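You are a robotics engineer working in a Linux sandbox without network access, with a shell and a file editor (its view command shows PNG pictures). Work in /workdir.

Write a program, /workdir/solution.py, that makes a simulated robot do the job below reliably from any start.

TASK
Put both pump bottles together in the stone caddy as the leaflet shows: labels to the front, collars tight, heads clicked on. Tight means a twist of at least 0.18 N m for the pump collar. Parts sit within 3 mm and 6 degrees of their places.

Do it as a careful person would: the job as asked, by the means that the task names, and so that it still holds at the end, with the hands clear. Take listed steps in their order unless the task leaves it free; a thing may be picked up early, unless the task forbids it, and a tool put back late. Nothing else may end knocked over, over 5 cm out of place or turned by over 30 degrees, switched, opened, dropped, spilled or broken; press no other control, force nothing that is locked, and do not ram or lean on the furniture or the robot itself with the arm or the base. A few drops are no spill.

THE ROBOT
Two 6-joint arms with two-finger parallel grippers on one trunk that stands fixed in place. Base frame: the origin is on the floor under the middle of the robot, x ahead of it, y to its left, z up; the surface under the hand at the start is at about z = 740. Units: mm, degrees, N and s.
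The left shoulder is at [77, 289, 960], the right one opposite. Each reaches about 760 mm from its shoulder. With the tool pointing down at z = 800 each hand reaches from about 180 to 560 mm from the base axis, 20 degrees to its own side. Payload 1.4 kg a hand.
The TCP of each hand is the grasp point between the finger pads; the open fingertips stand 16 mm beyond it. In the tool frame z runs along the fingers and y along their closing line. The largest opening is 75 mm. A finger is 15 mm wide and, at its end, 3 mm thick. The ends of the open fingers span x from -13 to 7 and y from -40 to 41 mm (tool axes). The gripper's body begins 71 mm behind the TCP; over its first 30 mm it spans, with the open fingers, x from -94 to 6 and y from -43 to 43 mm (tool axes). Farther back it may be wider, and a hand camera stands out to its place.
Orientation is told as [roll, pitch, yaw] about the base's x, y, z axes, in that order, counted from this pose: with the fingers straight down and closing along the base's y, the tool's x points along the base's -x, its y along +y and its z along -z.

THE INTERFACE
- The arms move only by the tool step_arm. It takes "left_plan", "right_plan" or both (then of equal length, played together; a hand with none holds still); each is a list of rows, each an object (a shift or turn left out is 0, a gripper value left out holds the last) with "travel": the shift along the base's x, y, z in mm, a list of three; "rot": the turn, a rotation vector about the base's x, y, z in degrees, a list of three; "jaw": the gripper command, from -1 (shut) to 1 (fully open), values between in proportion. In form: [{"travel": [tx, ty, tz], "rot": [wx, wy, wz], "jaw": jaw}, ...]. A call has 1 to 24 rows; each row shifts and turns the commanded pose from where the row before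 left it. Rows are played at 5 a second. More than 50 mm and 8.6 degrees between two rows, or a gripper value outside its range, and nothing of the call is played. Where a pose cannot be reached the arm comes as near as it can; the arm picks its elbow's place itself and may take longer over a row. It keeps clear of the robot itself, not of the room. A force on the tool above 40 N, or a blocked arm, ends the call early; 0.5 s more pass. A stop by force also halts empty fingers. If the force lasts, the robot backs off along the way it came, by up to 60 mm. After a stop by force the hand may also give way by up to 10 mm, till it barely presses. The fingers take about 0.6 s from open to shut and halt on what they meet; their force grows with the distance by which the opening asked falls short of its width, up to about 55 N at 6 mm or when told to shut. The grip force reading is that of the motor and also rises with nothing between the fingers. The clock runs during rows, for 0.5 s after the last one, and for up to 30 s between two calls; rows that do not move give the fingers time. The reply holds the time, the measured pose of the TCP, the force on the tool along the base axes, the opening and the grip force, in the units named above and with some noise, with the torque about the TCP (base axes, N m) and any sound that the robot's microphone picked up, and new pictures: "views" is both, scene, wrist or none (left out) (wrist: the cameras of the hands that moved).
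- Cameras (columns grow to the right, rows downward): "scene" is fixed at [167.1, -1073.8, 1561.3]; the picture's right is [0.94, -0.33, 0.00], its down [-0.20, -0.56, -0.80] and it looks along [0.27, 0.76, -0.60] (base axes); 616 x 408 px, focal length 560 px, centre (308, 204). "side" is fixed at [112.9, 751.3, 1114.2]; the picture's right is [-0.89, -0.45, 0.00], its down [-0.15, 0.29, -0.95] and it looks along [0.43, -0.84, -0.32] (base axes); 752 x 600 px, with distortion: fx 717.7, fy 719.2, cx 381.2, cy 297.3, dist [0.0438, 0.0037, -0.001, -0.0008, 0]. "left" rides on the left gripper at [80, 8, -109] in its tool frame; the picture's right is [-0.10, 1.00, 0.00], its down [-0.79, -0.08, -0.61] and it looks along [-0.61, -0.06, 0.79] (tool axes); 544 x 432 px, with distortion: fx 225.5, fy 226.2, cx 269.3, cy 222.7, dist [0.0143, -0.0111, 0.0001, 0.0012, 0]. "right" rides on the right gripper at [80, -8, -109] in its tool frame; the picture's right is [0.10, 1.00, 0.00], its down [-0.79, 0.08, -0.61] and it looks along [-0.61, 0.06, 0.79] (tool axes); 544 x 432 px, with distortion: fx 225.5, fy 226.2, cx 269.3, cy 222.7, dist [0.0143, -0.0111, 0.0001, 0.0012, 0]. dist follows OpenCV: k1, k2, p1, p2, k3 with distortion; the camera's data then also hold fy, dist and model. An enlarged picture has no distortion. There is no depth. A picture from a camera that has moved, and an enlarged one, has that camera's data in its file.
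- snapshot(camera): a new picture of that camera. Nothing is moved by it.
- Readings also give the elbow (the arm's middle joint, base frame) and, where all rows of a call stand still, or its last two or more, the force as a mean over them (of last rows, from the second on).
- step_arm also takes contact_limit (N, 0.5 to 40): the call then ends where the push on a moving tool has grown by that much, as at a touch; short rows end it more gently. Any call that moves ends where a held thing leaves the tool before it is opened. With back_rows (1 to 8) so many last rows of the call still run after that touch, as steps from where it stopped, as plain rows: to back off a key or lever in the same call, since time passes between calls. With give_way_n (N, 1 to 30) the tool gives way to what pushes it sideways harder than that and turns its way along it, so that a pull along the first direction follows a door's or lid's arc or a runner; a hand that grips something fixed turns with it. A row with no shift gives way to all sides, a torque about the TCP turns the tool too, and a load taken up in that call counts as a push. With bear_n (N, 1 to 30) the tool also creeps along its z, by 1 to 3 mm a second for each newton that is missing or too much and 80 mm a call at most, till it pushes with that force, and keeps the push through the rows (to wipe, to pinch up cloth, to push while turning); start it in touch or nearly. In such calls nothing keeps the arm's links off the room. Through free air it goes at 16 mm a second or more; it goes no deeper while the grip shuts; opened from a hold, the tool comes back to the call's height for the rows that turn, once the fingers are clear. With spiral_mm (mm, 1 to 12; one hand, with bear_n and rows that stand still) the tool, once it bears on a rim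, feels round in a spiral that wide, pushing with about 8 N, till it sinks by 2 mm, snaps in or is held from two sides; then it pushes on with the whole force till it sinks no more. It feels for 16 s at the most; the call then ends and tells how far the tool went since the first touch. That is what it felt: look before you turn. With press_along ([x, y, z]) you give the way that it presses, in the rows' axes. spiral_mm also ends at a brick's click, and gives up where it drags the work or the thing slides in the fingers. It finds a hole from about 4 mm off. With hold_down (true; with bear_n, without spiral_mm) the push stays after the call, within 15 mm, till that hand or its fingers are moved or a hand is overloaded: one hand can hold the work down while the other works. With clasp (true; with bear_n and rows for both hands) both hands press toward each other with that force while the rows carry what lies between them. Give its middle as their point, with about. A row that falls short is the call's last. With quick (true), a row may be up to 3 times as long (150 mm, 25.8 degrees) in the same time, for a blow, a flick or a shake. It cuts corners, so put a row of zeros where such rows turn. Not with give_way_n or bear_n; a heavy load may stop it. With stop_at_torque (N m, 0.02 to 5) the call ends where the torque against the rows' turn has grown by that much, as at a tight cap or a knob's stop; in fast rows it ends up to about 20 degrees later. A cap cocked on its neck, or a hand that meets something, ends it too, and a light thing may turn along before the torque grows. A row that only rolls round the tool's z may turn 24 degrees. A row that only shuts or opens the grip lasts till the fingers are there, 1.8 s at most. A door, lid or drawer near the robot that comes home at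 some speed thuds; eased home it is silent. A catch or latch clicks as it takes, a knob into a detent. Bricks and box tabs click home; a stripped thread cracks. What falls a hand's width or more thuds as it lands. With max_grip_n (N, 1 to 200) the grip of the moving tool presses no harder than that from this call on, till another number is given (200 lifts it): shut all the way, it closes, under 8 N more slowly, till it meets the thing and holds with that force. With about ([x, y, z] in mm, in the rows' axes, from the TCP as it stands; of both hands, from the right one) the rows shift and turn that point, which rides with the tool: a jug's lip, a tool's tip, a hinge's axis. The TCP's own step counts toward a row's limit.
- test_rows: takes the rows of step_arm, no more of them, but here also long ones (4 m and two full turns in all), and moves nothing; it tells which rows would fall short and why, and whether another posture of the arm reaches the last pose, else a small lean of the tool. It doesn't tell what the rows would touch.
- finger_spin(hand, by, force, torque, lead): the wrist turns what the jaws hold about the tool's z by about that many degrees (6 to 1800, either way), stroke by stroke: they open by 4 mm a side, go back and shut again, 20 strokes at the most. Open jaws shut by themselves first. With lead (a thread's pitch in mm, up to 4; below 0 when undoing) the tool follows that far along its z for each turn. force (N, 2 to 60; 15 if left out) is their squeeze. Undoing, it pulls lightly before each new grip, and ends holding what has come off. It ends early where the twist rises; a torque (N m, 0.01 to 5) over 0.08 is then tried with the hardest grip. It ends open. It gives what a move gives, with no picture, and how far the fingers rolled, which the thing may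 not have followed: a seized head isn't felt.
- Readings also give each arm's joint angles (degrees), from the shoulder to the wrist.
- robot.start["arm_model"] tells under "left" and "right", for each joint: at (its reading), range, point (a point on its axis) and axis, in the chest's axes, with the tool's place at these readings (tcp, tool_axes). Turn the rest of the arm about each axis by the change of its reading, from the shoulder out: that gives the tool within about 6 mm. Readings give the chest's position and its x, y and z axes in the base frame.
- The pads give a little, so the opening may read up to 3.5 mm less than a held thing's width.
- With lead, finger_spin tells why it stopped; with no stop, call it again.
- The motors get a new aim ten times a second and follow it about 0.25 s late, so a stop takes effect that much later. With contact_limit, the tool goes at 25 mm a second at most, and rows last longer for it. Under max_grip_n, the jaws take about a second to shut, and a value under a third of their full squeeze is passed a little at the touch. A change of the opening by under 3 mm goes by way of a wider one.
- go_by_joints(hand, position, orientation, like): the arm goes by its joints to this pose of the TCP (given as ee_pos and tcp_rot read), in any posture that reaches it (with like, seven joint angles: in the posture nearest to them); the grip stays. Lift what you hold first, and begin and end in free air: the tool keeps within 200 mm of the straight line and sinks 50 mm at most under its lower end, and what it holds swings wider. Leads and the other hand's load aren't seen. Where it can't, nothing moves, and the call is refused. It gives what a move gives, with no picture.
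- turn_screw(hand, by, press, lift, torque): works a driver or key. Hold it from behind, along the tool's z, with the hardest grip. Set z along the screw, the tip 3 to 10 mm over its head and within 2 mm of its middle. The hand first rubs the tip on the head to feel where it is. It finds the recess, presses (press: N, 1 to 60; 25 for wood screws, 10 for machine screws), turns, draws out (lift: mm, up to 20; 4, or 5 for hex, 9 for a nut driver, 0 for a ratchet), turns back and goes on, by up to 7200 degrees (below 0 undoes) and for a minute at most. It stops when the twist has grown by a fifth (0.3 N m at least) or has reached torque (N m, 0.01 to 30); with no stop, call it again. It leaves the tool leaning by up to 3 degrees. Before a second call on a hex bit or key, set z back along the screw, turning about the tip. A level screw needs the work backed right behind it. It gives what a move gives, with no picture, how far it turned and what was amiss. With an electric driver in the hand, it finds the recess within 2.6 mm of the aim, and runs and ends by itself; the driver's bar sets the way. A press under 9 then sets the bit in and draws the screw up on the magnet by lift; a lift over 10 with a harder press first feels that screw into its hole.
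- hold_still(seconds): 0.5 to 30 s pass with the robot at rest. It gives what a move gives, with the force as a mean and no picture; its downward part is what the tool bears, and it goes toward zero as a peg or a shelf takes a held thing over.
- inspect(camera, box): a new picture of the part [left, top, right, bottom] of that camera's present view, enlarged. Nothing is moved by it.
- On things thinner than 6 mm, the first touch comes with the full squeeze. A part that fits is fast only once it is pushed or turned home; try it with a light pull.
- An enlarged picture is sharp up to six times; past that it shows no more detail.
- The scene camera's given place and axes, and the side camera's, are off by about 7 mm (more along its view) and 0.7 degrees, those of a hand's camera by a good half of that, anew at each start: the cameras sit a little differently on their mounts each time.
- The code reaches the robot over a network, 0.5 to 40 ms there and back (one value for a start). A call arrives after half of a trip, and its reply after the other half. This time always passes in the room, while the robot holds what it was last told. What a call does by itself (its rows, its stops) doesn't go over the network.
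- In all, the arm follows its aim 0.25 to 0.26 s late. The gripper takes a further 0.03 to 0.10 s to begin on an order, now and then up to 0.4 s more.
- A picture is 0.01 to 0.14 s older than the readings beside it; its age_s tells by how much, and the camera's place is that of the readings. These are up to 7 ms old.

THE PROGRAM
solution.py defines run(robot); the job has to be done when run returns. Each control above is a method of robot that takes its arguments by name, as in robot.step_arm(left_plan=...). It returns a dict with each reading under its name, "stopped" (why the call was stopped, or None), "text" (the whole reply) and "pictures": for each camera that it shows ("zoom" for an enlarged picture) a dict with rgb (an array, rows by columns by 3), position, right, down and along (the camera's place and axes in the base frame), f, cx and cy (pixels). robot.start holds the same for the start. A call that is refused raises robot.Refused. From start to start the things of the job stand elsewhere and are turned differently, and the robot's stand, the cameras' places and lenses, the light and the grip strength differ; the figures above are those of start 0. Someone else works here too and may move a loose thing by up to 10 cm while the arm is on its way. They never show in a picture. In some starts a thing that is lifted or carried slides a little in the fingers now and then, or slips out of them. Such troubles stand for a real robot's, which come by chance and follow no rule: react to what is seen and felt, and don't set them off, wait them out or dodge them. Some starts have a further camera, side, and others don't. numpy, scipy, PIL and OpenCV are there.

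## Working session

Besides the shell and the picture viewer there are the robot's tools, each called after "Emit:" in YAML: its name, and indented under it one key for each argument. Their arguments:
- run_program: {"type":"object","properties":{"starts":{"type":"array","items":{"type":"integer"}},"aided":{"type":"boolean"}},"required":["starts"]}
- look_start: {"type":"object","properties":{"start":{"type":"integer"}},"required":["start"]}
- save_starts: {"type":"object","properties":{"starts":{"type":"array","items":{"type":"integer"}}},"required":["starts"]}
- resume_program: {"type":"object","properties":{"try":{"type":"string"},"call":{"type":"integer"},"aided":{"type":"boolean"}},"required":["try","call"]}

Start 0 reads:
time: 0.0
left_ee_pos: [314.9, 110.2, 966.4]
left_tcp_rot: [-0.2, 0.0, -0.2]
left_contact_force: [0.3, -0.4, 0.8]
left_ft_torque: [0.02, -0.01, 0.02]
left_finger_gap: 75.1
left_grasp_force: 0.1
left_joint angles: [32.3, 18.0, 0.0, 86.7, 75.2, 89.8, 32.2]
left_elbow: [146.7, 244.6, 1209.8]
right_ee_pos: [293.7, -158.6, 1010.4]
right_tcp_rot: [0.2, -0.1, 0.1]
right_contact_force: [0.0, 0.3, -0.6]
right_ft_torque: [-0.01, 0.0, 0.0]
right_finger_gap: 75.1
right_grasp_force: 0.1
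right_joint angles: [26.9, 8.9, 0.0, 88.1, 82.9, 89.8, 26.8]
right_elbow: [115.9, -273.9, 1219.1]
chest position: [-0.1, 0.1, 960.0]
chest axes: [[1.0, -0.0002, 0.0], [0.0002, 1.0, 0.0], [0.0, 0.0, 1.0]]
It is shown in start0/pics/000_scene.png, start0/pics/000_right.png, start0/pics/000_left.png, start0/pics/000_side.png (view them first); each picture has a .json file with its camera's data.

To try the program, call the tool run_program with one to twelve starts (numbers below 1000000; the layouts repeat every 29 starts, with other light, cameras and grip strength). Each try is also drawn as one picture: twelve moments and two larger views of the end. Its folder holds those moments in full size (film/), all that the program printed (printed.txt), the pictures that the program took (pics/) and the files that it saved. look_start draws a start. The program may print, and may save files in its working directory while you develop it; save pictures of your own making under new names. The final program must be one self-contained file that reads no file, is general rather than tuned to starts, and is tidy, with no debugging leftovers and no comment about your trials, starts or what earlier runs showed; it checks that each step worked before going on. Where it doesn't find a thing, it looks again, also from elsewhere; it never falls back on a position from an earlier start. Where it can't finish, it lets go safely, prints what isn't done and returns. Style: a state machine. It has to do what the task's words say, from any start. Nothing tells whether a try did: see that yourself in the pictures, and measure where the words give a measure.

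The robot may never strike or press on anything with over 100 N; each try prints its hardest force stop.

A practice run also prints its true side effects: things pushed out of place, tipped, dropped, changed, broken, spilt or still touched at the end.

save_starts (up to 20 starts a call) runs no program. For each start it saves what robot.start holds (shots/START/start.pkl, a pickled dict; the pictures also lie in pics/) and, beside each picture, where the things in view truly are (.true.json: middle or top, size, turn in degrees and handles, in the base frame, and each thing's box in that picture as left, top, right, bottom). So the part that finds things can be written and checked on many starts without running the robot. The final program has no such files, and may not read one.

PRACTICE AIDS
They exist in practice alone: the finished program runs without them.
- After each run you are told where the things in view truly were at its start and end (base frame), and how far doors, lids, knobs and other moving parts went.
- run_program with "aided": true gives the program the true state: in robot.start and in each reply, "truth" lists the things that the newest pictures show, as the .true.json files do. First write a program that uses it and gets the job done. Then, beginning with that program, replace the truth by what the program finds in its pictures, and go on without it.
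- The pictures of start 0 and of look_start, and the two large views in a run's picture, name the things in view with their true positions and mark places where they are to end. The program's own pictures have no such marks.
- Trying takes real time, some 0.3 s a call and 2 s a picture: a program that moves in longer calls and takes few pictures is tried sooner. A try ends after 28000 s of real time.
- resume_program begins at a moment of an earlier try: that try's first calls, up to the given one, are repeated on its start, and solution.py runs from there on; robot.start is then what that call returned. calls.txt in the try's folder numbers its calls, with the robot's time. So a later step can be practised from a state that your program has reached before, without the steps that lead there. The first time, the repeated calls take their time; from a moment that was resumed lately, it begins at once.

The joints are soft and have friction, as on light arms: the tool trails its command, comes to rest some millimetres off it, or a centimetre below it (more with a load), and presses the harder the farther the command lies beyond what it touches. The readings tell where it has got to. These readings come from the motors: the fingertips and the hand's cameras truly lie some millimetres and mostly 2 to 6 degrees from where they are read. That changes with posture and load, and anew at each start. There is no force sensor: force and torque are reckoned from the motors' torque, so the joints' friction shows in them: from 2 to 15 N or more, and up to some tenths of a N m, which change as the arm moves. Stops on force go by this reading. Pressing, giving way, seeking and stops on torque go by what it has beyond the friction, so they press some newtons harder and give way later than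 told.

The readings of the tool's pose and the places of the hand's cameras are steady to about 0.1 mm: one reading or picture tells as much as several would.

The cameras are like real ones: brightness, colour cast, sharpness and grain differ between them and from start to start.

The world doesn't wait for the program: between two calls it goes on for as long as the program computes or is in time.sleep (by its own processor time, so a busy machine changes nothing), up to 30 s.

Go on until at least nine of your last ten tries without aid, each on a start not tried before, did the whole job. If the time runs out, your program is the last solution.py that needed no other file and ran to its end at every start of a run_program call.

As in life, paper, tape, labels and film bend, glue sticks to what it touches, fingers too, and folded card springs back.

```bash
cd /workdir; ls -laR . | head -50; cat start0/pics/*.json; nproc; free -g; python3 -c "import cv2, scipy, numpy; print(cv2.__version__, scipy.__version__, numpy.__version__)"
```

```text
.:
total 16
drwxr-xr-x  4 agent agent 4096 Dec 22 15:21 .
drwxr-xr-x 22 root  root  4096 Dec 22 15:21 ..
drwxr-xr-x  2 agent agent 4096 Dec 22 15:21 pics
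drwxr-xr-x  3 agent agent 4096 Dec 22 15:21 start0

./pics:
total 8
drwxr-xr-x 2 agent agent 4096 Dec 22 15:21 .
drwxr-xr-x 4 agent agent 4096 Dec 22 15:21 ..

./start0:
total 12
drwxr-xr-x 3 agent agent 4096 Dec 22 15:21 .
drwxr-xr-x 4 agent agent 4096 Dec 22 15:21 ..
drwxr-xr-x 2 agent agent 4096 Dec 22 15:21 pics

./start0/pics:
total 1488
drwxr-xr-x 2 agent agent   4096 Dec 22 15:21 .
drwxr-xr-x 3 agent agent   4096 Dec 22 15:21 ..
-rw-r--r-- 1 agent agent    275 Jan  1  1970 000_left.json
-rw-r--r-- 1 agent agent 283134 Jan  1  1970 000_left.png
-rw-r--r-- 1 agent agent    274 Jan  1  1970 000_right.json
-rw-r--r-- 1 agent agent 288698 Jan  1  1970 000_right.png
-rw-r--r-- 1 agent agent    197 Jan  1  1970 000_scene.json
-rw-r--r-- 1 agent agent 354489 Jan  1  1970 000_scene.png
-rw-r--r-- 1 agent agent    275 Jan  1  1970 000_side.json
-rw-r--r-- 1 agent agent 561548 Jan  1  1970 000_side.png
{"position": [234.9, 118.3, 1075.0], "right": [0.1011, 0.9949, -0.0037], "down": [0.7871, -0.0777, 0.612], "along": [0.6086, -0.0647, -0.7909], "f": 225.5, "cx": 269.3, "cy": 222.7, "fy": 226.2, "dist": [0.0143, -0.0111, 0.0001, 0.0012, 0], "model": "radial", "age_s": 0.046}{"position": [212.5, -167.2, 1119.3], "right": [-0.0987, 0.9951, 0.0038], "down": [0.7865, 0.0757, 0.613], "along": [0.6096, 0.0635, -0.7901], "f": 225.5, "cx": 269.3, "cy": 222.7, "fy": 226.2, "dist": [0.0143, -0.0111, 0.0001, 0.0012, 0], "model": "radial", "age_s": 0.034}{"position": [167.1, -1073.8, 1561.3], "right": [0.9438, -0.3304, 0.0], "down": [-0.1967, -0.562, -0.8034], "along": [0.2655, 0.7583, -0.5955], "f": 560.5, "cx": 308.0, "cy": 204.0, "age_s": 0.057}{"position": [112.9, 751.3, 1114.2], "right": [-0.8906, -0.4547, 0.0], "down": [-0.1457, 0.2853, -0.9473], "along": [0.4308, -0.8437, -0.3203],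 "f": 717.7, "cx": 381.2, "cy": 297.3, "fy": 719.2, "dist": [0.0438, 0.0037, -0.001, -0.0008, 0], "model": "radial", "age_s": 0.064}2
               total        used        free      shared  buff/cache   available
Mem:               3           0           3           0           0           3
Swap:              0           0           0
4.12.0 1.16.1 2.3.5
```

View /workdir/start0/pics/000_scene.png

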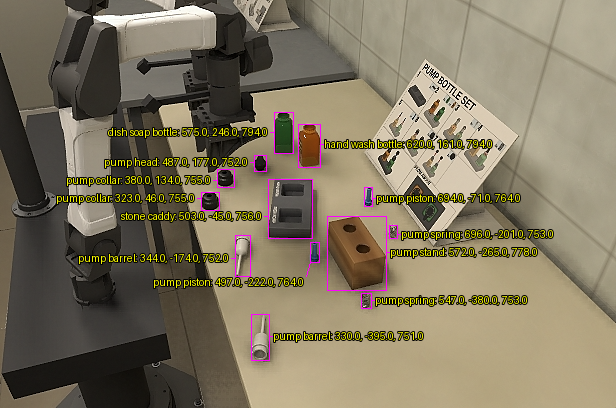

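View /workdir/start0/pics/000_right.png

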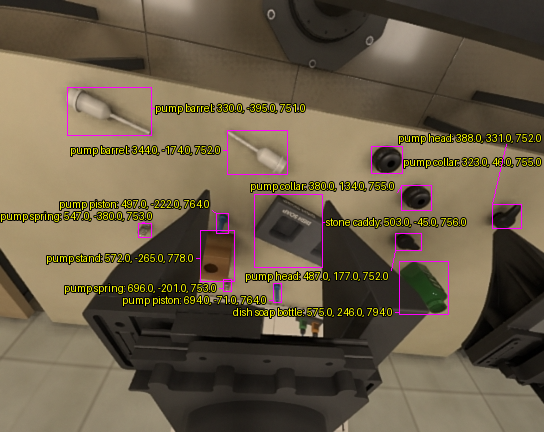

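View /workdir/start0/pics/000_left.png

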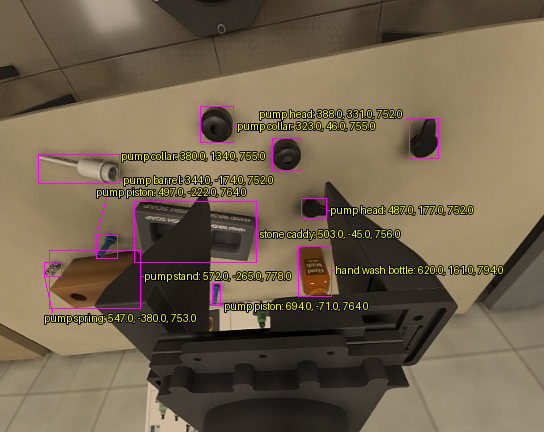

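View /workdir/start0/pics/000_side.png

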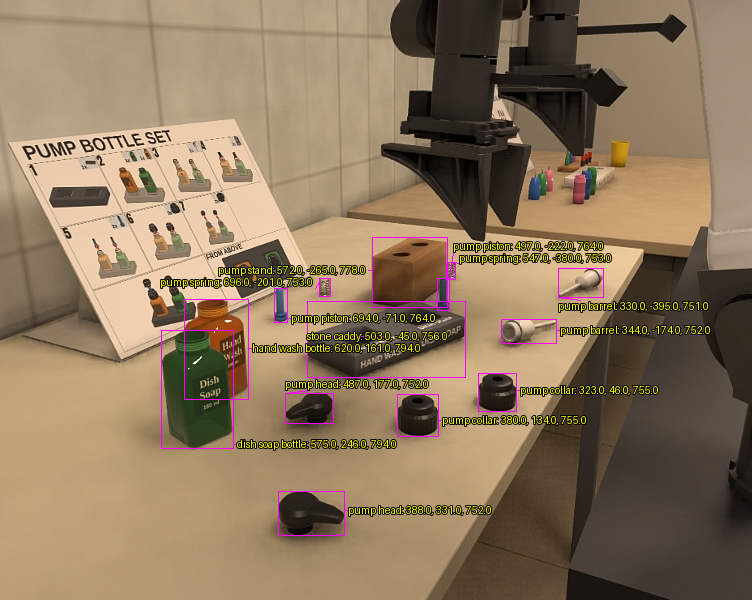

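```bash
cd /workdir; cat > solution.py <<'E'
import pickle
def run(robot):
    s=robot.start
    for k,v in s.items():
        if k!='pictures': print(k,v)
    for cam,box in [('side',[0,110,330,370]),('side',[15,145,145,245]),('side',[130,135,260,235]),('side',[50,200,180,300]),('side',[150,190,280,290]),('side',[130,230,310,340]),('scene',[360,50,530,250]),('scene',[385,70,465,130]),('scene',[440,95,520,160]),('scene',[370,110,450,170]),('scene',[370,160,470,240]),
      ('side',[150,290,290,460]),('side',[260,230,480,390]),('side',[270,370,450,450]),('side',[480,255,620,360]),('side',[265,480,355,545]),('side',[260,270,345,330])]:
        r=robot.inspect(camera=cam,box=box)
        print(r['text'])
        print({k:(v if k!='rgb' else v.shape) for k,v in r['pictures']['zoom'].items()})
E
```

```text
(no output)
```

Emit:
run_program:
  starts: [0]
  aided: true

```text
start 0: the program ran to its end; ended at 0 s after 17 calls; force stops 0; side effects: none; picture: runs/001_start0/film.png
truly, at the start (base frame, mm): stone caddy middle [503.0, -45.0, 756.0], turned -111.0 degrees; hand wash bottle middle [620.0, 161.0, 794.0], turned -94.0 degrees; pump barrel middle [330.0, -395.0, 751.0], turned -19.0 degrees; pump spring middle [547.0, -380.0, 753.0], turned 36.0 degrees; pump piston middle [497.0, -222.0, 764.0], turned 51.0 degrees; dish soap bottle middle [575.0, 246.0, 794.0], turned -108.0 degrees; pump barrel middle [344.0, -174.0, 752.0], turned 158.0 degrees; pump spring middle [696.0, -201.0, 753.0], turned -99.0 degrees; pump piston middle [694.0, -71.0, 764.0], turned 157.0 degrees; pump collar middle [323.0, 46.0, 755.0], turned -71.0 degrees; pump head middle [487.0, 177.0, 752.0], turned 162.0 degrees; pump collar middle [380.0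, 134.0, 755.0], turned -58.0 degrees; pump head middle [388.0, 331.0, 752.0], turned -85.0 degrees; pump stand middle [572.0, -265.0, 778.0], turned -90.0 degrees
truly, at the end (base frame, mm): stone caddy middle [503.0, -45.0, 756.0], turned -111.0 degrees; hand wash bottle middle [620.0, 161.0, 794.0], turned -94.0 degrees; pump barrel middle [330.0, -395.0, 751.0], turned -19.0 degrees; pump spring middle [547.0, -380.0, 753.0], turned 36.0 degrees; pump piston middle [497.0, -222.0, 764.0], turned 51.0 degrees; dish soap bottle middle [575.0, 246.0, 794.0], turned -108.0 degrees; pump barrel middle [344.0, -174.0, 752.0], turned 158.0 degrees; pump spring middle [696.0, -201.0, 753.0], turned -99.0 degrees; pump piston middle [694.0, -71.0, 764.0], turned 157.0 degrees; pump collar middle [323.0, 46.0, 755.0], turned -71.0 degrees; pump head middle [487.0, 177.0, 752.0], turned 162.0 degrees; pump collar middle [380.0, 134.0, 755.0], turned -58.0 degrees; pump head middle [388.0, 331.0, 752.0], turned -85.0 degrees; pump stand middle [572.0, -265.0, 778.0], turned -90.0 degrees
cx': -771.6, 'cy': 684.2, 'age_s': 0.084, 'rgb': (408, 616, 3)}
6.80 times; it has an f, cx and cy of its own
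{'position': array([  167.1, -1073.8,  1561.3]), 'right': array([ 0.9438, -0.3304,  0.    ]), 'down': array([-0.1967, -0.562 , -0.8034]), 'along': array([ 0.2655,  0.7583, -0.5955]), 'f': 3811.3, 'cx': -385.6, 'cy': 639.2, 'age_s': 0.084, 'rgb': (408, 616, 3)}
5.10 times; it has an f, cx and cy of its own
{'position': array([  167.1, -1073.8,  1561.3]), 'right': array([ 0.9438, -0.3304,  0.    ]), 'down': array([-0.1967, -0.562 , -0.8034]), 'along': array([ 0.2655,  0.7583, -0.5955]), 'f': 2858.5, 'cx': -263.2, 'cy': 224.4, 'age_s': 0.094, 'rgb': (408, 616, 3)}
3.54 times; it has an f, cx and cy of its own
{'position': array([ 112.9,  751.3, 1114.2]), 'right': array([-0.8906, -0.4547,  0.    ]), 'down': array([-0.1457,  0.2853, -0.9473]), 'along': array([ 0.4308, -0.8437, -0.3203]), 'f': 2540.5, 'cx': 943.9, 'cy': 25.5, 'age_s': 0.101, 'rgb': (599, 752, 3)}
3.42 times; it has an f, cx and cy of its own
{'position': array([ 112.9,  751.3, 1114.2]), 'right': array([-0.8906, -0.4547,  0.    ]), 'down': array([-0.1457,  0.2853, -0.9473]), 'along': array([ 0.4308, -0.8437, -0.3203]), 'f': 2455.9, 'cx': 414.1, 'cy': 256.2, 'age_s': 0.065, 'rgb': (599, 752, 3)}
4.18 times; it has an f, cx and cy of its own
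{'position': array([ 112.9,  751.3, 1114.2]), 'right': array([-0.8906, -0.4547,  0.    ]), 'down': array([-0.1457,  0.2853, -0.9473]), 'along': array([ 0.4308, -0.8437, -0.3203]), 'f': 3001.9, 'cx': 464.4, 'cy': -170.3, 'age_s': 0.085, 'rgb': (599, 752, 3)}
5.41 times; it has an f, cx and cy of its own
{'position': array([ 112.9,  751.3, 1114.2]), 'right': array([-0.8906, -0.4547,  0.    ]), 'down': array([-0.1457,  0.2853, -0.9473]), 'along': array([ 0.4308, -0.8437, -0.3203]), 'f': 3880.1, 'cx': -533.8, 'cy': 244.3, 'age_s': 0.095, 'rgb': (599, 752, 3)}
8.38 times; it has an f, cx and cy of its own
{'position': array([ 112.9,  751.3, 1114.2]), 'right': array([-0.8906, -0.4547,  0.    ]), 'down': array([-0.1457,  0.2853, -0.9473]), 'along': array([ 0.4308, -0.8437, -0.3203]), 'f': 6017.2, 'cx': 970.2, 'cy': -1494.1, 'age_s': 0.115, 'rgb': (599, 752, 3)}
8.86 times; it has an f, cx and cy of its own
{'position': array([ 112.9,  751.3, 1114.2]), 'right': array([-0.8906, -0.4547,  0.    ]), 'down': array([-0.1457,  0.2853, -0.9473]), 'along': array([ 0.4308, -0.8437, -0.3203]), 'f': 6360.1, 'cx': 1072.5, 'cy': 275.5, 'age_s': 0.058, 'rgb': (599, 752, 3)}
```

Emit:
save_starts:
  starts: [0,1,2,3,4,5,6,7,8,9,10,11,12,13,14,15,16,17,18,19]

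```text
shots/0: start.pkl, pics/000_scene.true.json, pics/000_right.true.json, pics/000_left.true.json, pics/000_side.true.json
shots/1: start.pkl, pics/000_scene.true.json, pics/000_right.true.json, pics/000_left.true.json, pics/000_side.true.json
shots/2: start.pkl, pics/000_scene.true.json, pics/000_right.true.json, pics/000_left.true.json, pics/000_side.true.json
shots/3: start.pkl, pics/000_scene.true.json, pics/000_right.true.json, pics/000_left.true.json, pics/000_side.true.json
shots/4: start.pkl, pics/000_scene.true.json, pics/000_right.true.json, pics/000_left.true.json, pics/000_side.true.json
shots/5: start.pkl, pics/000_scene.true.json, pics/000_right.true.json, pics/000_left.true.json, pics/000_side.true.json
shots/6: start.pkl, pics/000_scene.true.json, pics/000_right.true.json, pics/000_left.true.json, pics/000_side.true.json
shots/7: start.pkl, pics/000_scene.true.json, pics/000_right.true.json, pics/000_left.true.json, pics/000_side.true.json
shots/8: start.pkl, pics/000_scene.true.json, pics/000_right.true.json, pics/000_left.true.json, pics/000_side.true.json
shots/9: start.pkl, pics/000_scene.true.json, pics/000_right.true.json, pics/000_left.true.json, pics/000_side.true.json
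shots/10: start.pkl, pics/000_scene.true.json, pics/000_right.true.json, pics/000_left.true.json, pics/000_side.true.json
shots/11: start.pkl, pics/000_scene.true.json, pics/000_right.true.json, pics/000_left.true.json, pics/000_side.true.json
shots/12: start.pkl, pics/000_scene.true.json, pics/000_right.true.json, pics/000_left.true.json, pics/000_side.true.json
shots/13: start.pkl, pics/000_scene.true.json, pics/000_right.true.json, pics/000_left.true.json, pics/000_side.true.json
shots/14: start.pkl, pics/000_scene.true.json, pics/000_right.true.json, pics/000_left.true.json, pics/000_side.true.json
shots/15: start.pkl, pics/000_scene.true.json, pics/000_right.true.json, pics/000_left.true.json, pics/000_side.true.json
shots/16: start.pkl, pics/000_scene.true.json, pics/000_right.true.json, pics/000_left.true.json, pics/000_side.true.json
shots/17: start.pkl, pics/000_scene.true.json, pics/000_right.true.json, pics/000_left.true.json, pics/000_side.true.json
shots/18: start.pkl, pics/000_scene.true.json, pics/000_right.true.json, pics/000_left.true.json, pics/000_side.true.json
shots/19: start.pkl, pics/000_scene.true.json, pics/000_right.true.json, pics/000_left.true.json, pics/000_side.true.json
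```

```bash
cd /workdir; ls -R runs/001_start0 shots/0; head -c 9000 runs/001_start0/printed.txt; cat shots/0/pics/000_side.true.json
```

```text
runs/001_start0:
calls.txt
film
film.png
pics
printed.txt
solution.py

runs/001_start0/film:
00_0s.png
01_0s.png
02_0s.png
03_0s.png
04_0s.png
05_0s.png
06_0s.png
07_0s.png
08_0s.png
09_0s.png
10_0s.png
11_0s.png

runs/001_start0/pics:
000_left.json
000_left.png
000_right.json
000_right.png
000_scene.json
000_scene.png
000_side.json
000_side.png
001_zoom.json
001_zoom.png
002_zoom.json
002_zoom.png
003_zoom.json
003_zoom.png
004_zoom.json
004_zoom.png
005_zoom.json
005_zoom.png
006_zoom.json
006_zoom.png
007_zoom.json
007_zoom.png
008_zoom.json
008_zoom.png
009_zoom.json
009_zoom.png
010_zoom.json
010_zoom.png
011_zoom.json
011_zoom.png
012_zoom.json
012_zoom.png
013_zoom.json
013_zoom.png
014_zoom.json
014_zoom.png
015_zoom.json
015_zoom.png
016_zoom.json
016_zoom.png
017_zoom.json
017_zoom.png

shots/0:
pics
start.pkl

shots/0/pics:
000_left.json
000_left.png
000_left.true.json
000_right.json
000_right.png
000_right.true.json
000_scene.json
000_scene.png
000_scene.true.json
000_side.json
000_side.png
000_side.true.json
stopped None
text time: 0.0
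left_ee_pos: [314.9, 110.2, 966.4]
left_tcp_rot: [-0.2, 0.0, -0.2]
left_contact_force: [0.3, -0.4, 0.8]
left_ft_torque: [0.02, -0.01, 0.02]
left_finger_gap: 75.1
left_grasp_force: 0.1
left_joint angles: [32.3, 18.0, 0.0, 86.7, 75.2, 89.8, 32.2]
left_elbow: [146.7, 244.6, 1209.8]
right_ee_pos: [293.7, -158.6, 1010.4]
right_tcp_rot: [0.2, -0.1, 0.1]
right_contact_force: [0.0, 0.3, -0.6]
right_ft_torque: [-0.01, 0.0, 0.0]
right_finger_gap: 75.1
right_grasp_force: 0.1
right_joint angles: [26.9, 8.9, 0.0, 88.1, 82.9, 89.8, 26.8]
right_elbow: [115.9, -273.9, 1219.1]
chest position: [-0.1, 0.1, 960.0]
chest axes: [[1.0, -0.0002, 0.0], [0.0002, 1.0, 0.0], [0.0, 0.0, 1.0]]
time 0.0
left_ee_pos [314.9, 110.2, 966.4]
left_tcp_rot [-0.2, 0.0, -0.2]
left_contact_force [0.3, -0.4, 0.8]
left_ft_torque [0.02, -0.01, 0.02]
left_finger_gap 75.1
left_grasp_force 0.1
left_joint angles [32.3, 18.0, 0.0, 86.7, 75.2, 89.8, 32.2]
left_elbow [146.7, 244.6, 1209.8]
right_ee_pos [293.7, -158.6, 1010.4]
right_tcp_rot [0.2, -0.1, 0.1]
right_contact_force [0.0, 0.3, -0.6]
right_ft_torque [-0.01, 0.0, 0.0]
right_finger_gap 75.1
right_grasp_force 0.1
right_joint angles [26.9, 8.9, 0.0, 88.1, 82.9, 89.8, 26.8]
right_elbow [115.9, -273.9, 1219.1]
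chest position [-0.1, 0.1, 960.0]
chest axes [[1.0, -0.0002, 0.0], [0.0002, 1.0, 0.0], [0.0, 0.0, 1.0]]
truth [{'name': 'stone caddy', 'centre': [503.0, -45.0, 756.0], 'size': [200.0, 96.0, 32.0], 'yaw': -111.0, 'tilt': 0, 'foot_top_z': [740.0, 772.0]}, {'name': 'hand wash bottle', 'centre': [620.0, 161.0, 794.0], 'size': [50.0, 50.0, 108.0], 'yaw': -94.0, 'tilt': 0, 'foot_top_z': [740.0, 848.0]}, {'name': 'pump barrel', 'centre': [330.0, -395.0, 751.0], 'size': [32.0, 32.0, 106.0], 'yaw': -19.0, 'tilt': 84, 'foot_top_z': [727.0, 776.0]}, {'name': 'pump spring', 'centre': [547.0, -380.0, 753.0], 'size': [17.0, 17.0, 26.0], 'yaw': 36.0, 'tilt': 0, 'foot_top_z': [740.0, 766.0]}, {'name': 'pump piston', 'centre': [497.0, -222.0, 764.0], 'size': [19.0, 19.0, 48.0], 'yaw': 51.0, 'tilt': 0, 'foot_top_z': [740.0, 788.0]}, {'name': 'dish soap bottle', 'centre': [575.0, 246.0, 794.0], 'size': [50.0, 50.0, 108.0], 'yaw': -108.0, 'tilt': 0, 'foot_top_z': [740.0, 848.0]}, {'name': 'pump barrel', 'centre': [344.0, -174.0, 752.0], 'size': [32.0, 32.0, 106.0], 'yaw': 158.0, 'tilt': 84, 'foot_top_z': [730.0, 774.0]}, {'name': 'pump spring', 'centre': [696.0, -201.0, 753.0], 'size': [17.0, 17.0, 26.0], 'yaw': -99.0, 'tilt': 0, 'foot_top_z': [740.0, 766.0]}, {'name': 'pump piston', 'centre': [694.0, -71.0, 764.0], 'size': [19.0, 19.0, 48.0], 'yaw': 157.0, 'tilt': 0, 'foot_top_z': [740.0, 788.0]}, {'name': 'pump collar', 'centre': [323.0, 46.0, 755.0], 'size': [42.0, 42.0, 30.0], 'yaw': -71.0, 'tilt': 0, 'foot_top_z': [740.0, 769.0]}, {'name': 'pump head', 'centre': [487.0, 177.0, 752.0], 'size': [34.0, 55.0, 25.0], 'yaw': 162.0, 'tilt': 0, 'foot_top_z': [740.0, 765.0]}, {'name': 'pump collar', 'centre': [380.0, 134.0, 755.0], 'size': [42.0, 42.0, 30.0], 'yaw': -58.0, 'tilt': 0, 'foot_top_z':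 [740.0, 769.0]}, {'name': 'pump head', 'centre': [388.0, 331.0, 752.0], 'size': [34.0, 55.0, 25.0], 'yaw': -85.0, 'tilt': 0, 'foot_top_z': [740.0, 765.0]}, {'name': 'pump stand', 'centre': [572.0, -265.0, 778.0], 'size': [140.0, 70.0, 76.0], 'yaw': -90.0, 'tilt': 0, 'foot_top_z': [740.0, 816.0]}]
arm_model {'left': {'at': [32.35, 18.03, 0.0, 86.71, 75.18, 89.85, 32.2], 'range': [[-148.0, 173.0], [-88.0, 118.0], [0.0, 0.0], [2.0, 175.0], [-88.0, 88.0], [2.0, 178.0], [-118.0, 118.0]], 'point': [[60.0, 300.0, -40.9], [76.9, 289.3, 0.0], [76.9, 289.3, 0.0], [145.9, 245.6, 251.0], [359.0, 110.6, 246.7], [392.4, 89.4, 172.8], [359.1, 110.5, 137.4]], 'axis': [[0.0, 0.0, -1.0], [0.5351, 0.8448, 0.0], [0.0, 0.0, 0.0], [0.5351, 0.8448, 0.0], [0.5351, 0.8448, 0.0], [0.8448, -0.5351, 0.0015], [0.0002, 0.0031, 1.0]], 'slides': [False, False, False, False, False, False, False], 'tcp': [315.0, 110.2, 6.4], 'tool_axes': [[-1.0, 0.0026, 0.0002], [0.0026, 1.0, -0.0031], [-0.0002, -0.0031, -1.0]]}, 'right': {'at': [26.89, 8.86, 0.0, 88.06, 82.9, 89.81, 26.77], 'range': [[-148.0, 173.0], [-88.0, 118.0], [0.0, 0.0], [2.0, 175.0], [-88.0, 88.0], [2.0, 178.0], [-118.0, 118.0]], 'point': [[60.0, -300.0, -40.9], [77.8, -290.9, 0.0], [77.8, -290.9, 0.0], [114.1, -272.5, 260.8], [337.5, -159.3, 290.9], [372.9, -141.3, 217.0], [337.7, -159.0, 181.6]], 'axis': [[0.0, 0.0, 1.0], [-0.4523, 0.8919, 0.0], [0.0, 0.0, 0.0], [-0.4523, 0.8919, 0.0], [-0.4523, 0.8919, 0.0], [-0.8919, -0.4523, -0.003], [0.0012, 0.0044, -1.0]], 'slides': [False, False, False, False, False, False, False], 'tcp': [293.9, -158.5, 50.5], 'tool_axes': [[-1.0, -0.0021, -0.0012], [-0.0021, 1.0, 0.0044], [0.0012, 0.0044, -1.0]]}}
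2.31 times; it has an f, cx and cy of its own
{'position': array([ 112.9,  751.3, 1114.2]), 'right': array([-0.8906, -0.4547,  0.    ]), 'down': array([-0.1457,  0.2853, -0.9473]), 'along': array([ 0.4308, -0.8437, -0.3203]), 'f': 1660.1, 'cx': 869.7, 'cy': 430.9, 'age_s': 0.114, 'rgb': (599, 752, 3)}
5.91 times; it has an f, cx and cy of its own
{'position': array([ 112.9,  751.3, 1114.2]), 'right': array([-0.8906, -0.4547,  0.    ]), 'down': array([-0.1457,  0.2853, -0.9473]), 'along': array([ 0.4308, -0.8437, -0.3203]), 'f': 4244.0, 'cx': 2137.7, 'cy': 896.8, 'age_s': 0.068, 'rgb': (599, 752, 3)}
5.84 times; it has an f, cx and cy of its own
{'position': array([ 112.9,  751.3, 1114.2]), 'right': array([-0.8906, -0.4547,  0.    ]), 'down': array([-0.1457,  0.2853, -0.9473]), 'along': array([ 0.4308, -0.8437, -0.3203]), 'f': 4188.3, 'cx': 1455.9, 'cy': 949.9, 'age_s': 0.078, 'rgb': (599, 752, 3)}
5.89 times; it has an f, cx and cy of its own
{'position': array([ 112.9,  751.3, 1114.2]), 'right': array([-0.8906, -0.4547,  0.    ]), 'down': array([-0.1457,  0.2853, -0.9473]), 'along': array([ 0.4308, -0.8437, -0.3203]), 'f': 4228.0, 'cx': 1931.2, 'cy': 575.5, 'age_s': 0.088, 'rgb': (599, 752, 3)}
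5.83 times; it has an f, cx and cy of its own
{'position': array([ 112.9,  751.3, 1114.2]), 'right': array([-0.8906, -0.4547,  0.    ]), 'down': array([-0.1457,  0.2853, -0.9473]), 'along': array([ 0.4308, -0.8437, -0.3203]), 'f': 4183.1, 'cx': 1340.4, 'cy': 631.5, 'age_s': 0.108, 'rgb': (599, 752, 3)}
4.21 times; it has an f, cx and cy of its own
{'position': array([ 112.9,  751.3, 1114.2]), 'right': array([-0.8906, -0.4547,  0.    ]), 'down': array([-0.1457,  0.2853, -0.9473]), 'along': array([ 0.4308, -0.8437, -0.3203]), 'f': 3022.2, 'cx': 1051.2, 'cy': 350.8, 'age_s': 0.118, 'rgb': (599, 752, 3)}
2.04 times; it has an f, cx and cy of its own
{'position': array([  167.1, -1073.8,  1561.3]), 'right': array([ 0.9438, -0.3304,  0.    ]), 'down': array([-0.1967, -0.562 , -0.8034]), 'along': array([ 0.2655,  0.7583, -0.5955]), 'f': 1143.4, 'cx': 28.5, 'cy': 314.2, 'age_s': 0.12, 'rgb': (408, 616, 3)}
6.80 times; it has an f, cx and cy of its own
{'position': array([  167.1, -1073.8,  1561.3]), 'right': array([ 0.9438, -0.3304,  0.    ]), 'down': array([-0.1967, -0.562 , -0.8034]), 'along': array([ 0.2655,  0.7583, -0.5955]), 'f': 3811.3, 'cx': -487.6, 'cy': 911.2, 'age_s': 0.064, 'rgb': (408, 616, 3)}
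6.28 times; it has an f, cx and cy of its own
{'position': array([  167.1, -1073.8,  1561.3]), 'right': array([ 0.9438, -0.3304,  0.    ]), 'down': array([-0.1967, -0.562 , -0.8034]), 'along': array([ 0.2655,  0.7583, -0.5955]), 'f': 3518.1, 'cx': -771.6, 'cy': 684.2, 'age_s': 0.084, 'rgb': (408, 616, 3)}
6.80 times; it has an f, cx and cy of its own
{'position': array([  167.1, -1073.8,  1561.3]), 'right': array([ 0.9438, -0.3304,  0.    ]), 'down': array([-0.1967, -0.562 , -0.8034]), 'along': array([ 0.2655,  0.7583, -0.5955]), 'f': 3811.3, 'cx': -385.6, 'cy': 639.2, 'age_s': 0.084, 'rgb': (408, 616, 3)}
5.10 times; it has an f, cx and cy of its own
{'position': array([  167.1, -1073.8,  1561.3]), 'right': array([ 0.9438, -0.3304,  0.    ]), 'down': array([-0.1967, -0.562 , -0.8034]), 'along': array([ 0.2655,  0.7583, -0.5955]), 'f': 2858.5, 'cx': -263.2, 'cy': 224.4, 'age_s': 0.094, 'rgb': (408, 616, 3)}
3.54 times; it has an f, cx and cy of its own
{'position': array([ 112.9,  751.3, 1114.2]), 'right': array([-0.8906, -0.4547,  0.    ]), 'down': array([-0.1457,  0.2853, -0.9473]), 'along': array([ 0.4308, -0.8437, -0.3203]), 'f': 2540.5, 'cx': 943.9, 'cy': 25.5, 'age_s': 0.101, 'rgb': (599, 752, 3)}
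3.42 times; it has an f, cx and cy of its own
{'position': array([ 112.9,  751.3, 1114.2]), 'right': array([-0.8906, -0.4547,  0.    ]), 'down': array([-0.1457,  0.2853, -0.9473]), 'along': array([ 0.4308, -0.8437, -0.3203]), 'f': 2455.9, 'cx': 414.1, 'cy': 256.2, 'age_s': 0.065, 'rgb': (599, 752, 3)}
4.18 times; it has an f, cx and cy of its own
{'position': array([ 112.9,  751.3, 1114.2]), 'right': array([-0.8906, -0.4547,  0.    ]), 'down': array([-0.1457,  0.2853, -0.9473]), 'along': array([ 0.4308, -0.8437, -0.3203]), 'f': 3001.9, 'cx': 464.4, 'cy': -170.3, 'age_s': 0.08{"time_s": 0.0, "things": [{"name": "stone caddy", "centre": [503.0, -45.0, 756.0], "size": [200.0, 96.0, 32.0], "yaw": -111.0, "tilt": 0, "foot_top_z": [740.0, 772.0], "box": [307, 301, 465, 377]}, {"name": "hand wash bottle", "centre": [620.0, 161.0, 794.0], "size": [50.0, 50.0, 108.0], "yaw": -94.0, "tilt": 0, "foot_top_z": [740.0, 848.0], "box": [184, 299, 248, 399]}, {"name": "pump barrel", "centre": [330.0, -395.0, 751.0], "size": [32.0, 32.0, 106.0], "yaw": -19.0, "tilt": 84, "foot_top_z": [727.0, 776.0], "box": [558, 268, 603, 297]}, {"name": "pump spring", "centre": [547.0, -380.0, 753.0], "size": [17.0, 17.0, 26.0], "yaw": 36.0, "tilt": 0, "foot_top_z": [740.0, 766.0], "box": [446, 262, 455, 279]}, {"name": "pump piston", "centre": [497.0, -222.0, 764.0], "size": [19.0, 19.0, 48.0], "yaw": 51.0, "tilt": 0, "foot_top_z": [740.0, 788.0], "box": [437, 278, 449, 310]}, {"name": "dish soap bottle", "centre": [575.0, 246.0, 794.0], "size": [50.0, 50.0, 108.0], "yaw": -108.0, "tilt": 0, "foot_top_z": [740.0, 848.0], "box": [161, 330, 233, 448]}, {"name": "pump barrel", "centre": [344.0, -174.0, 752.0], "size": [32.0, 32.0, 106.0], "yaw": 158.0, "tilt": 84, "foot_top_z": [730.0, 774.0], "box": [501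, 319, 556, 343]}, {"name": "pump spring", "centre": [696.0, -201.0, 753.0], "size": [17.0, 17.0, 26.0], "yaw": -99.0, "tilt": 0, "foot_top_z": [740.0, 766.0], "box": [319, 278, 330, 296]}, {"name": "pump piston", "centre": [694.0, -71.0, 764.0], "size": [19.0, 19.0, 48.0], "yaw": 157.0, "tilt": 0, "foot_top_z": [740.0, 788.0], "box": [274, 288, 287, 322]}, {"name": "pump collar", "centre": [323.0, 46.0, 755.0], "size": [42.0, 42.0, 30.0], "yaw": -71.0, "tilt": 0, "foot_top_z": [740.0, 769.0], "box": [478, 373, 516, 411]}, {"name": "pump head", "centre": [487.0, 177.0, 752.0], "size": [34.0, 55.0, 25.0], "yaw": 162.0, "tilt": 0, "foot_top_z": [740.0, 765.0], "box": [285, 393, 333, 423]}, {"name": "pump collar", "centre": [380.0, 134.0, 755.0], "size": [42.0, 42.0, 30.0], "yaw": -58.0, "tilt": 0, "foot_top_z": [740.0, 769.0], "box": [397, 394, 438, 436]}, {"name": "pump head", "centre": [388.0, 331.0, 752.0], "size": [34.0, 55.0, 25.0], "yaw": -85.0, "tilt": 0, "foot_top_z": [740.0, 765.0], "box": [278, 491, 344, 535]}, {"name": "pump stand", "centre": [572.0, -265.0, 778.0], "size": [140.0, 70.0, 76.0], "yaw": -90.0, "tilt": 0, "foot_top_z": [740.0, 816.0], "box": [372, 237, 447, 307]}]}
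```

View /workdir/runs/001_start0/film.png

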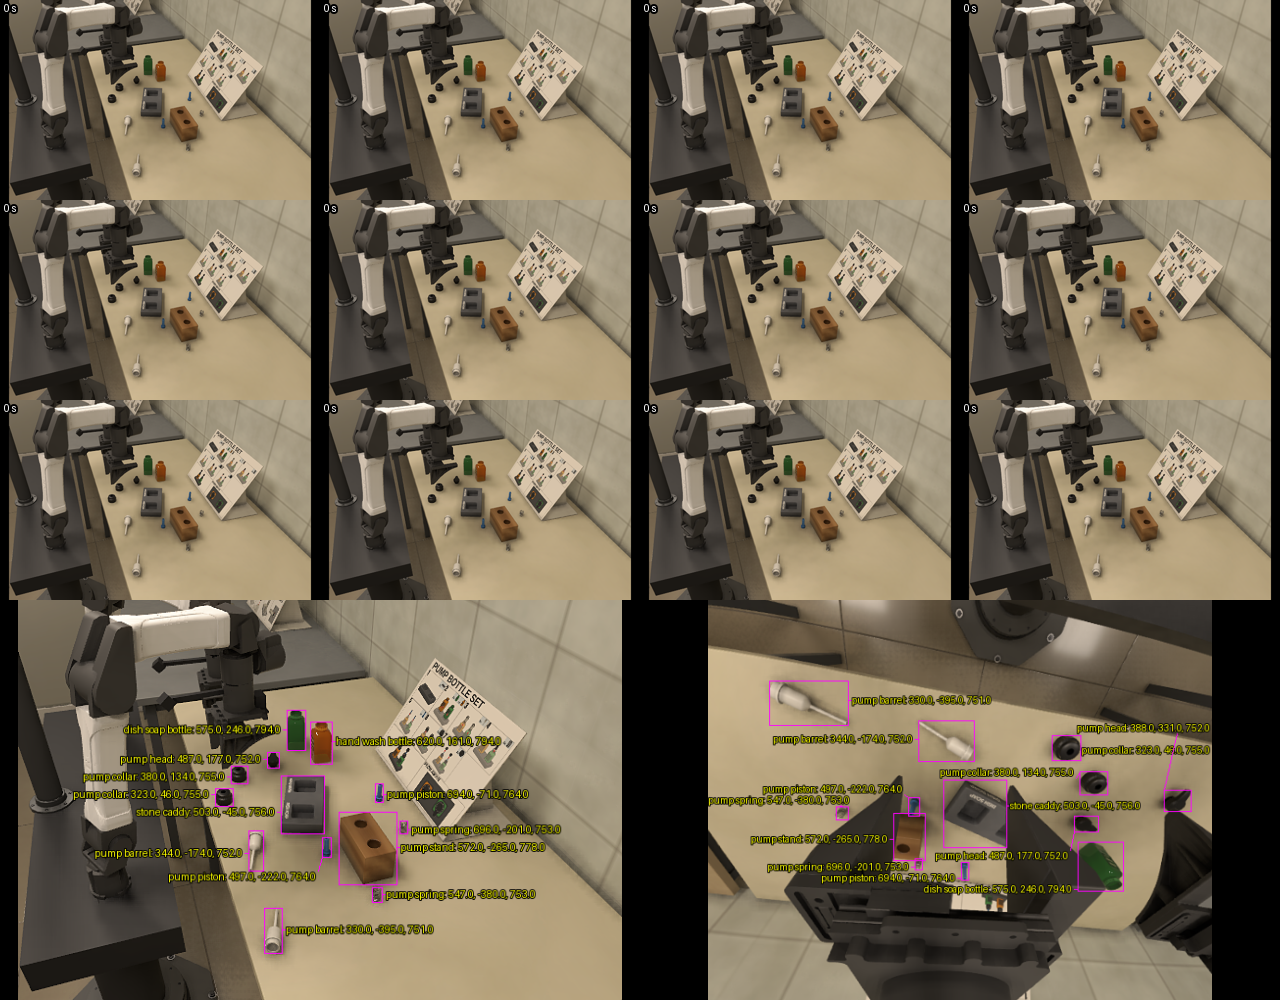

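```bash
cd /workdir; mkdir -p dev tmp; cat > dev/mont.py <<'E'
#!/usr/bin/env python3
import sys, cv2, numpy as np
def mont(files,out,cols=2,w=None,label=True):
    ims=[]
    for f in files:
        im=cv2.imread(f) if isinstance(f,str) else f
        if w: im=cv2.resize(im,(w,int(im.shape[0]*w/im.shape[1])),interpolation=cv2.INTER_AREA if w<im.shape[1] else cv2.INTER_CUBIC)
        im=im.copy()
        if isinstance(f,str) and label: cv2.putText(im,'/'.join(f.replace('/pics','').split('/')[-2:])[:-4],(3,12),0,0.4,(0,255,255),1)
        ims.append(im)
    H=max(i.shape[0] for i in ims);W=max(i.shape[1] for i in ims)
    rows=(len(ims)+cols-1)//cols
    M=np.zeros((rows*H,cols*W,3),np.uint8)
    for k,i in enumerate(ims): M[k//cols*H:k//cols*H+i.shape[0],k%cols*W:k%cols*W+i.shape[1]]=i
    cv2.imwrite(out,M)
if __name__=='__main__':
    mont(sys.argv[4:],sys.argv[1],int(sys.argv[2]),int(sys.argv[3]) or None)
E
chmod +x dev/mont.py; P=runs/001_start0/pics; dev/mont.py tmp/a.png 2 0 $P/00[1-6]_zoom.png; dev/mont.py tmp/b.png 2 0 $P/01[2-7]_zoom.png;  dev/mont.py tmp/c.png 2 0 $P/00[89]_zoom.png $P/01[01]_zoom.png
```

```text
(no output)
```

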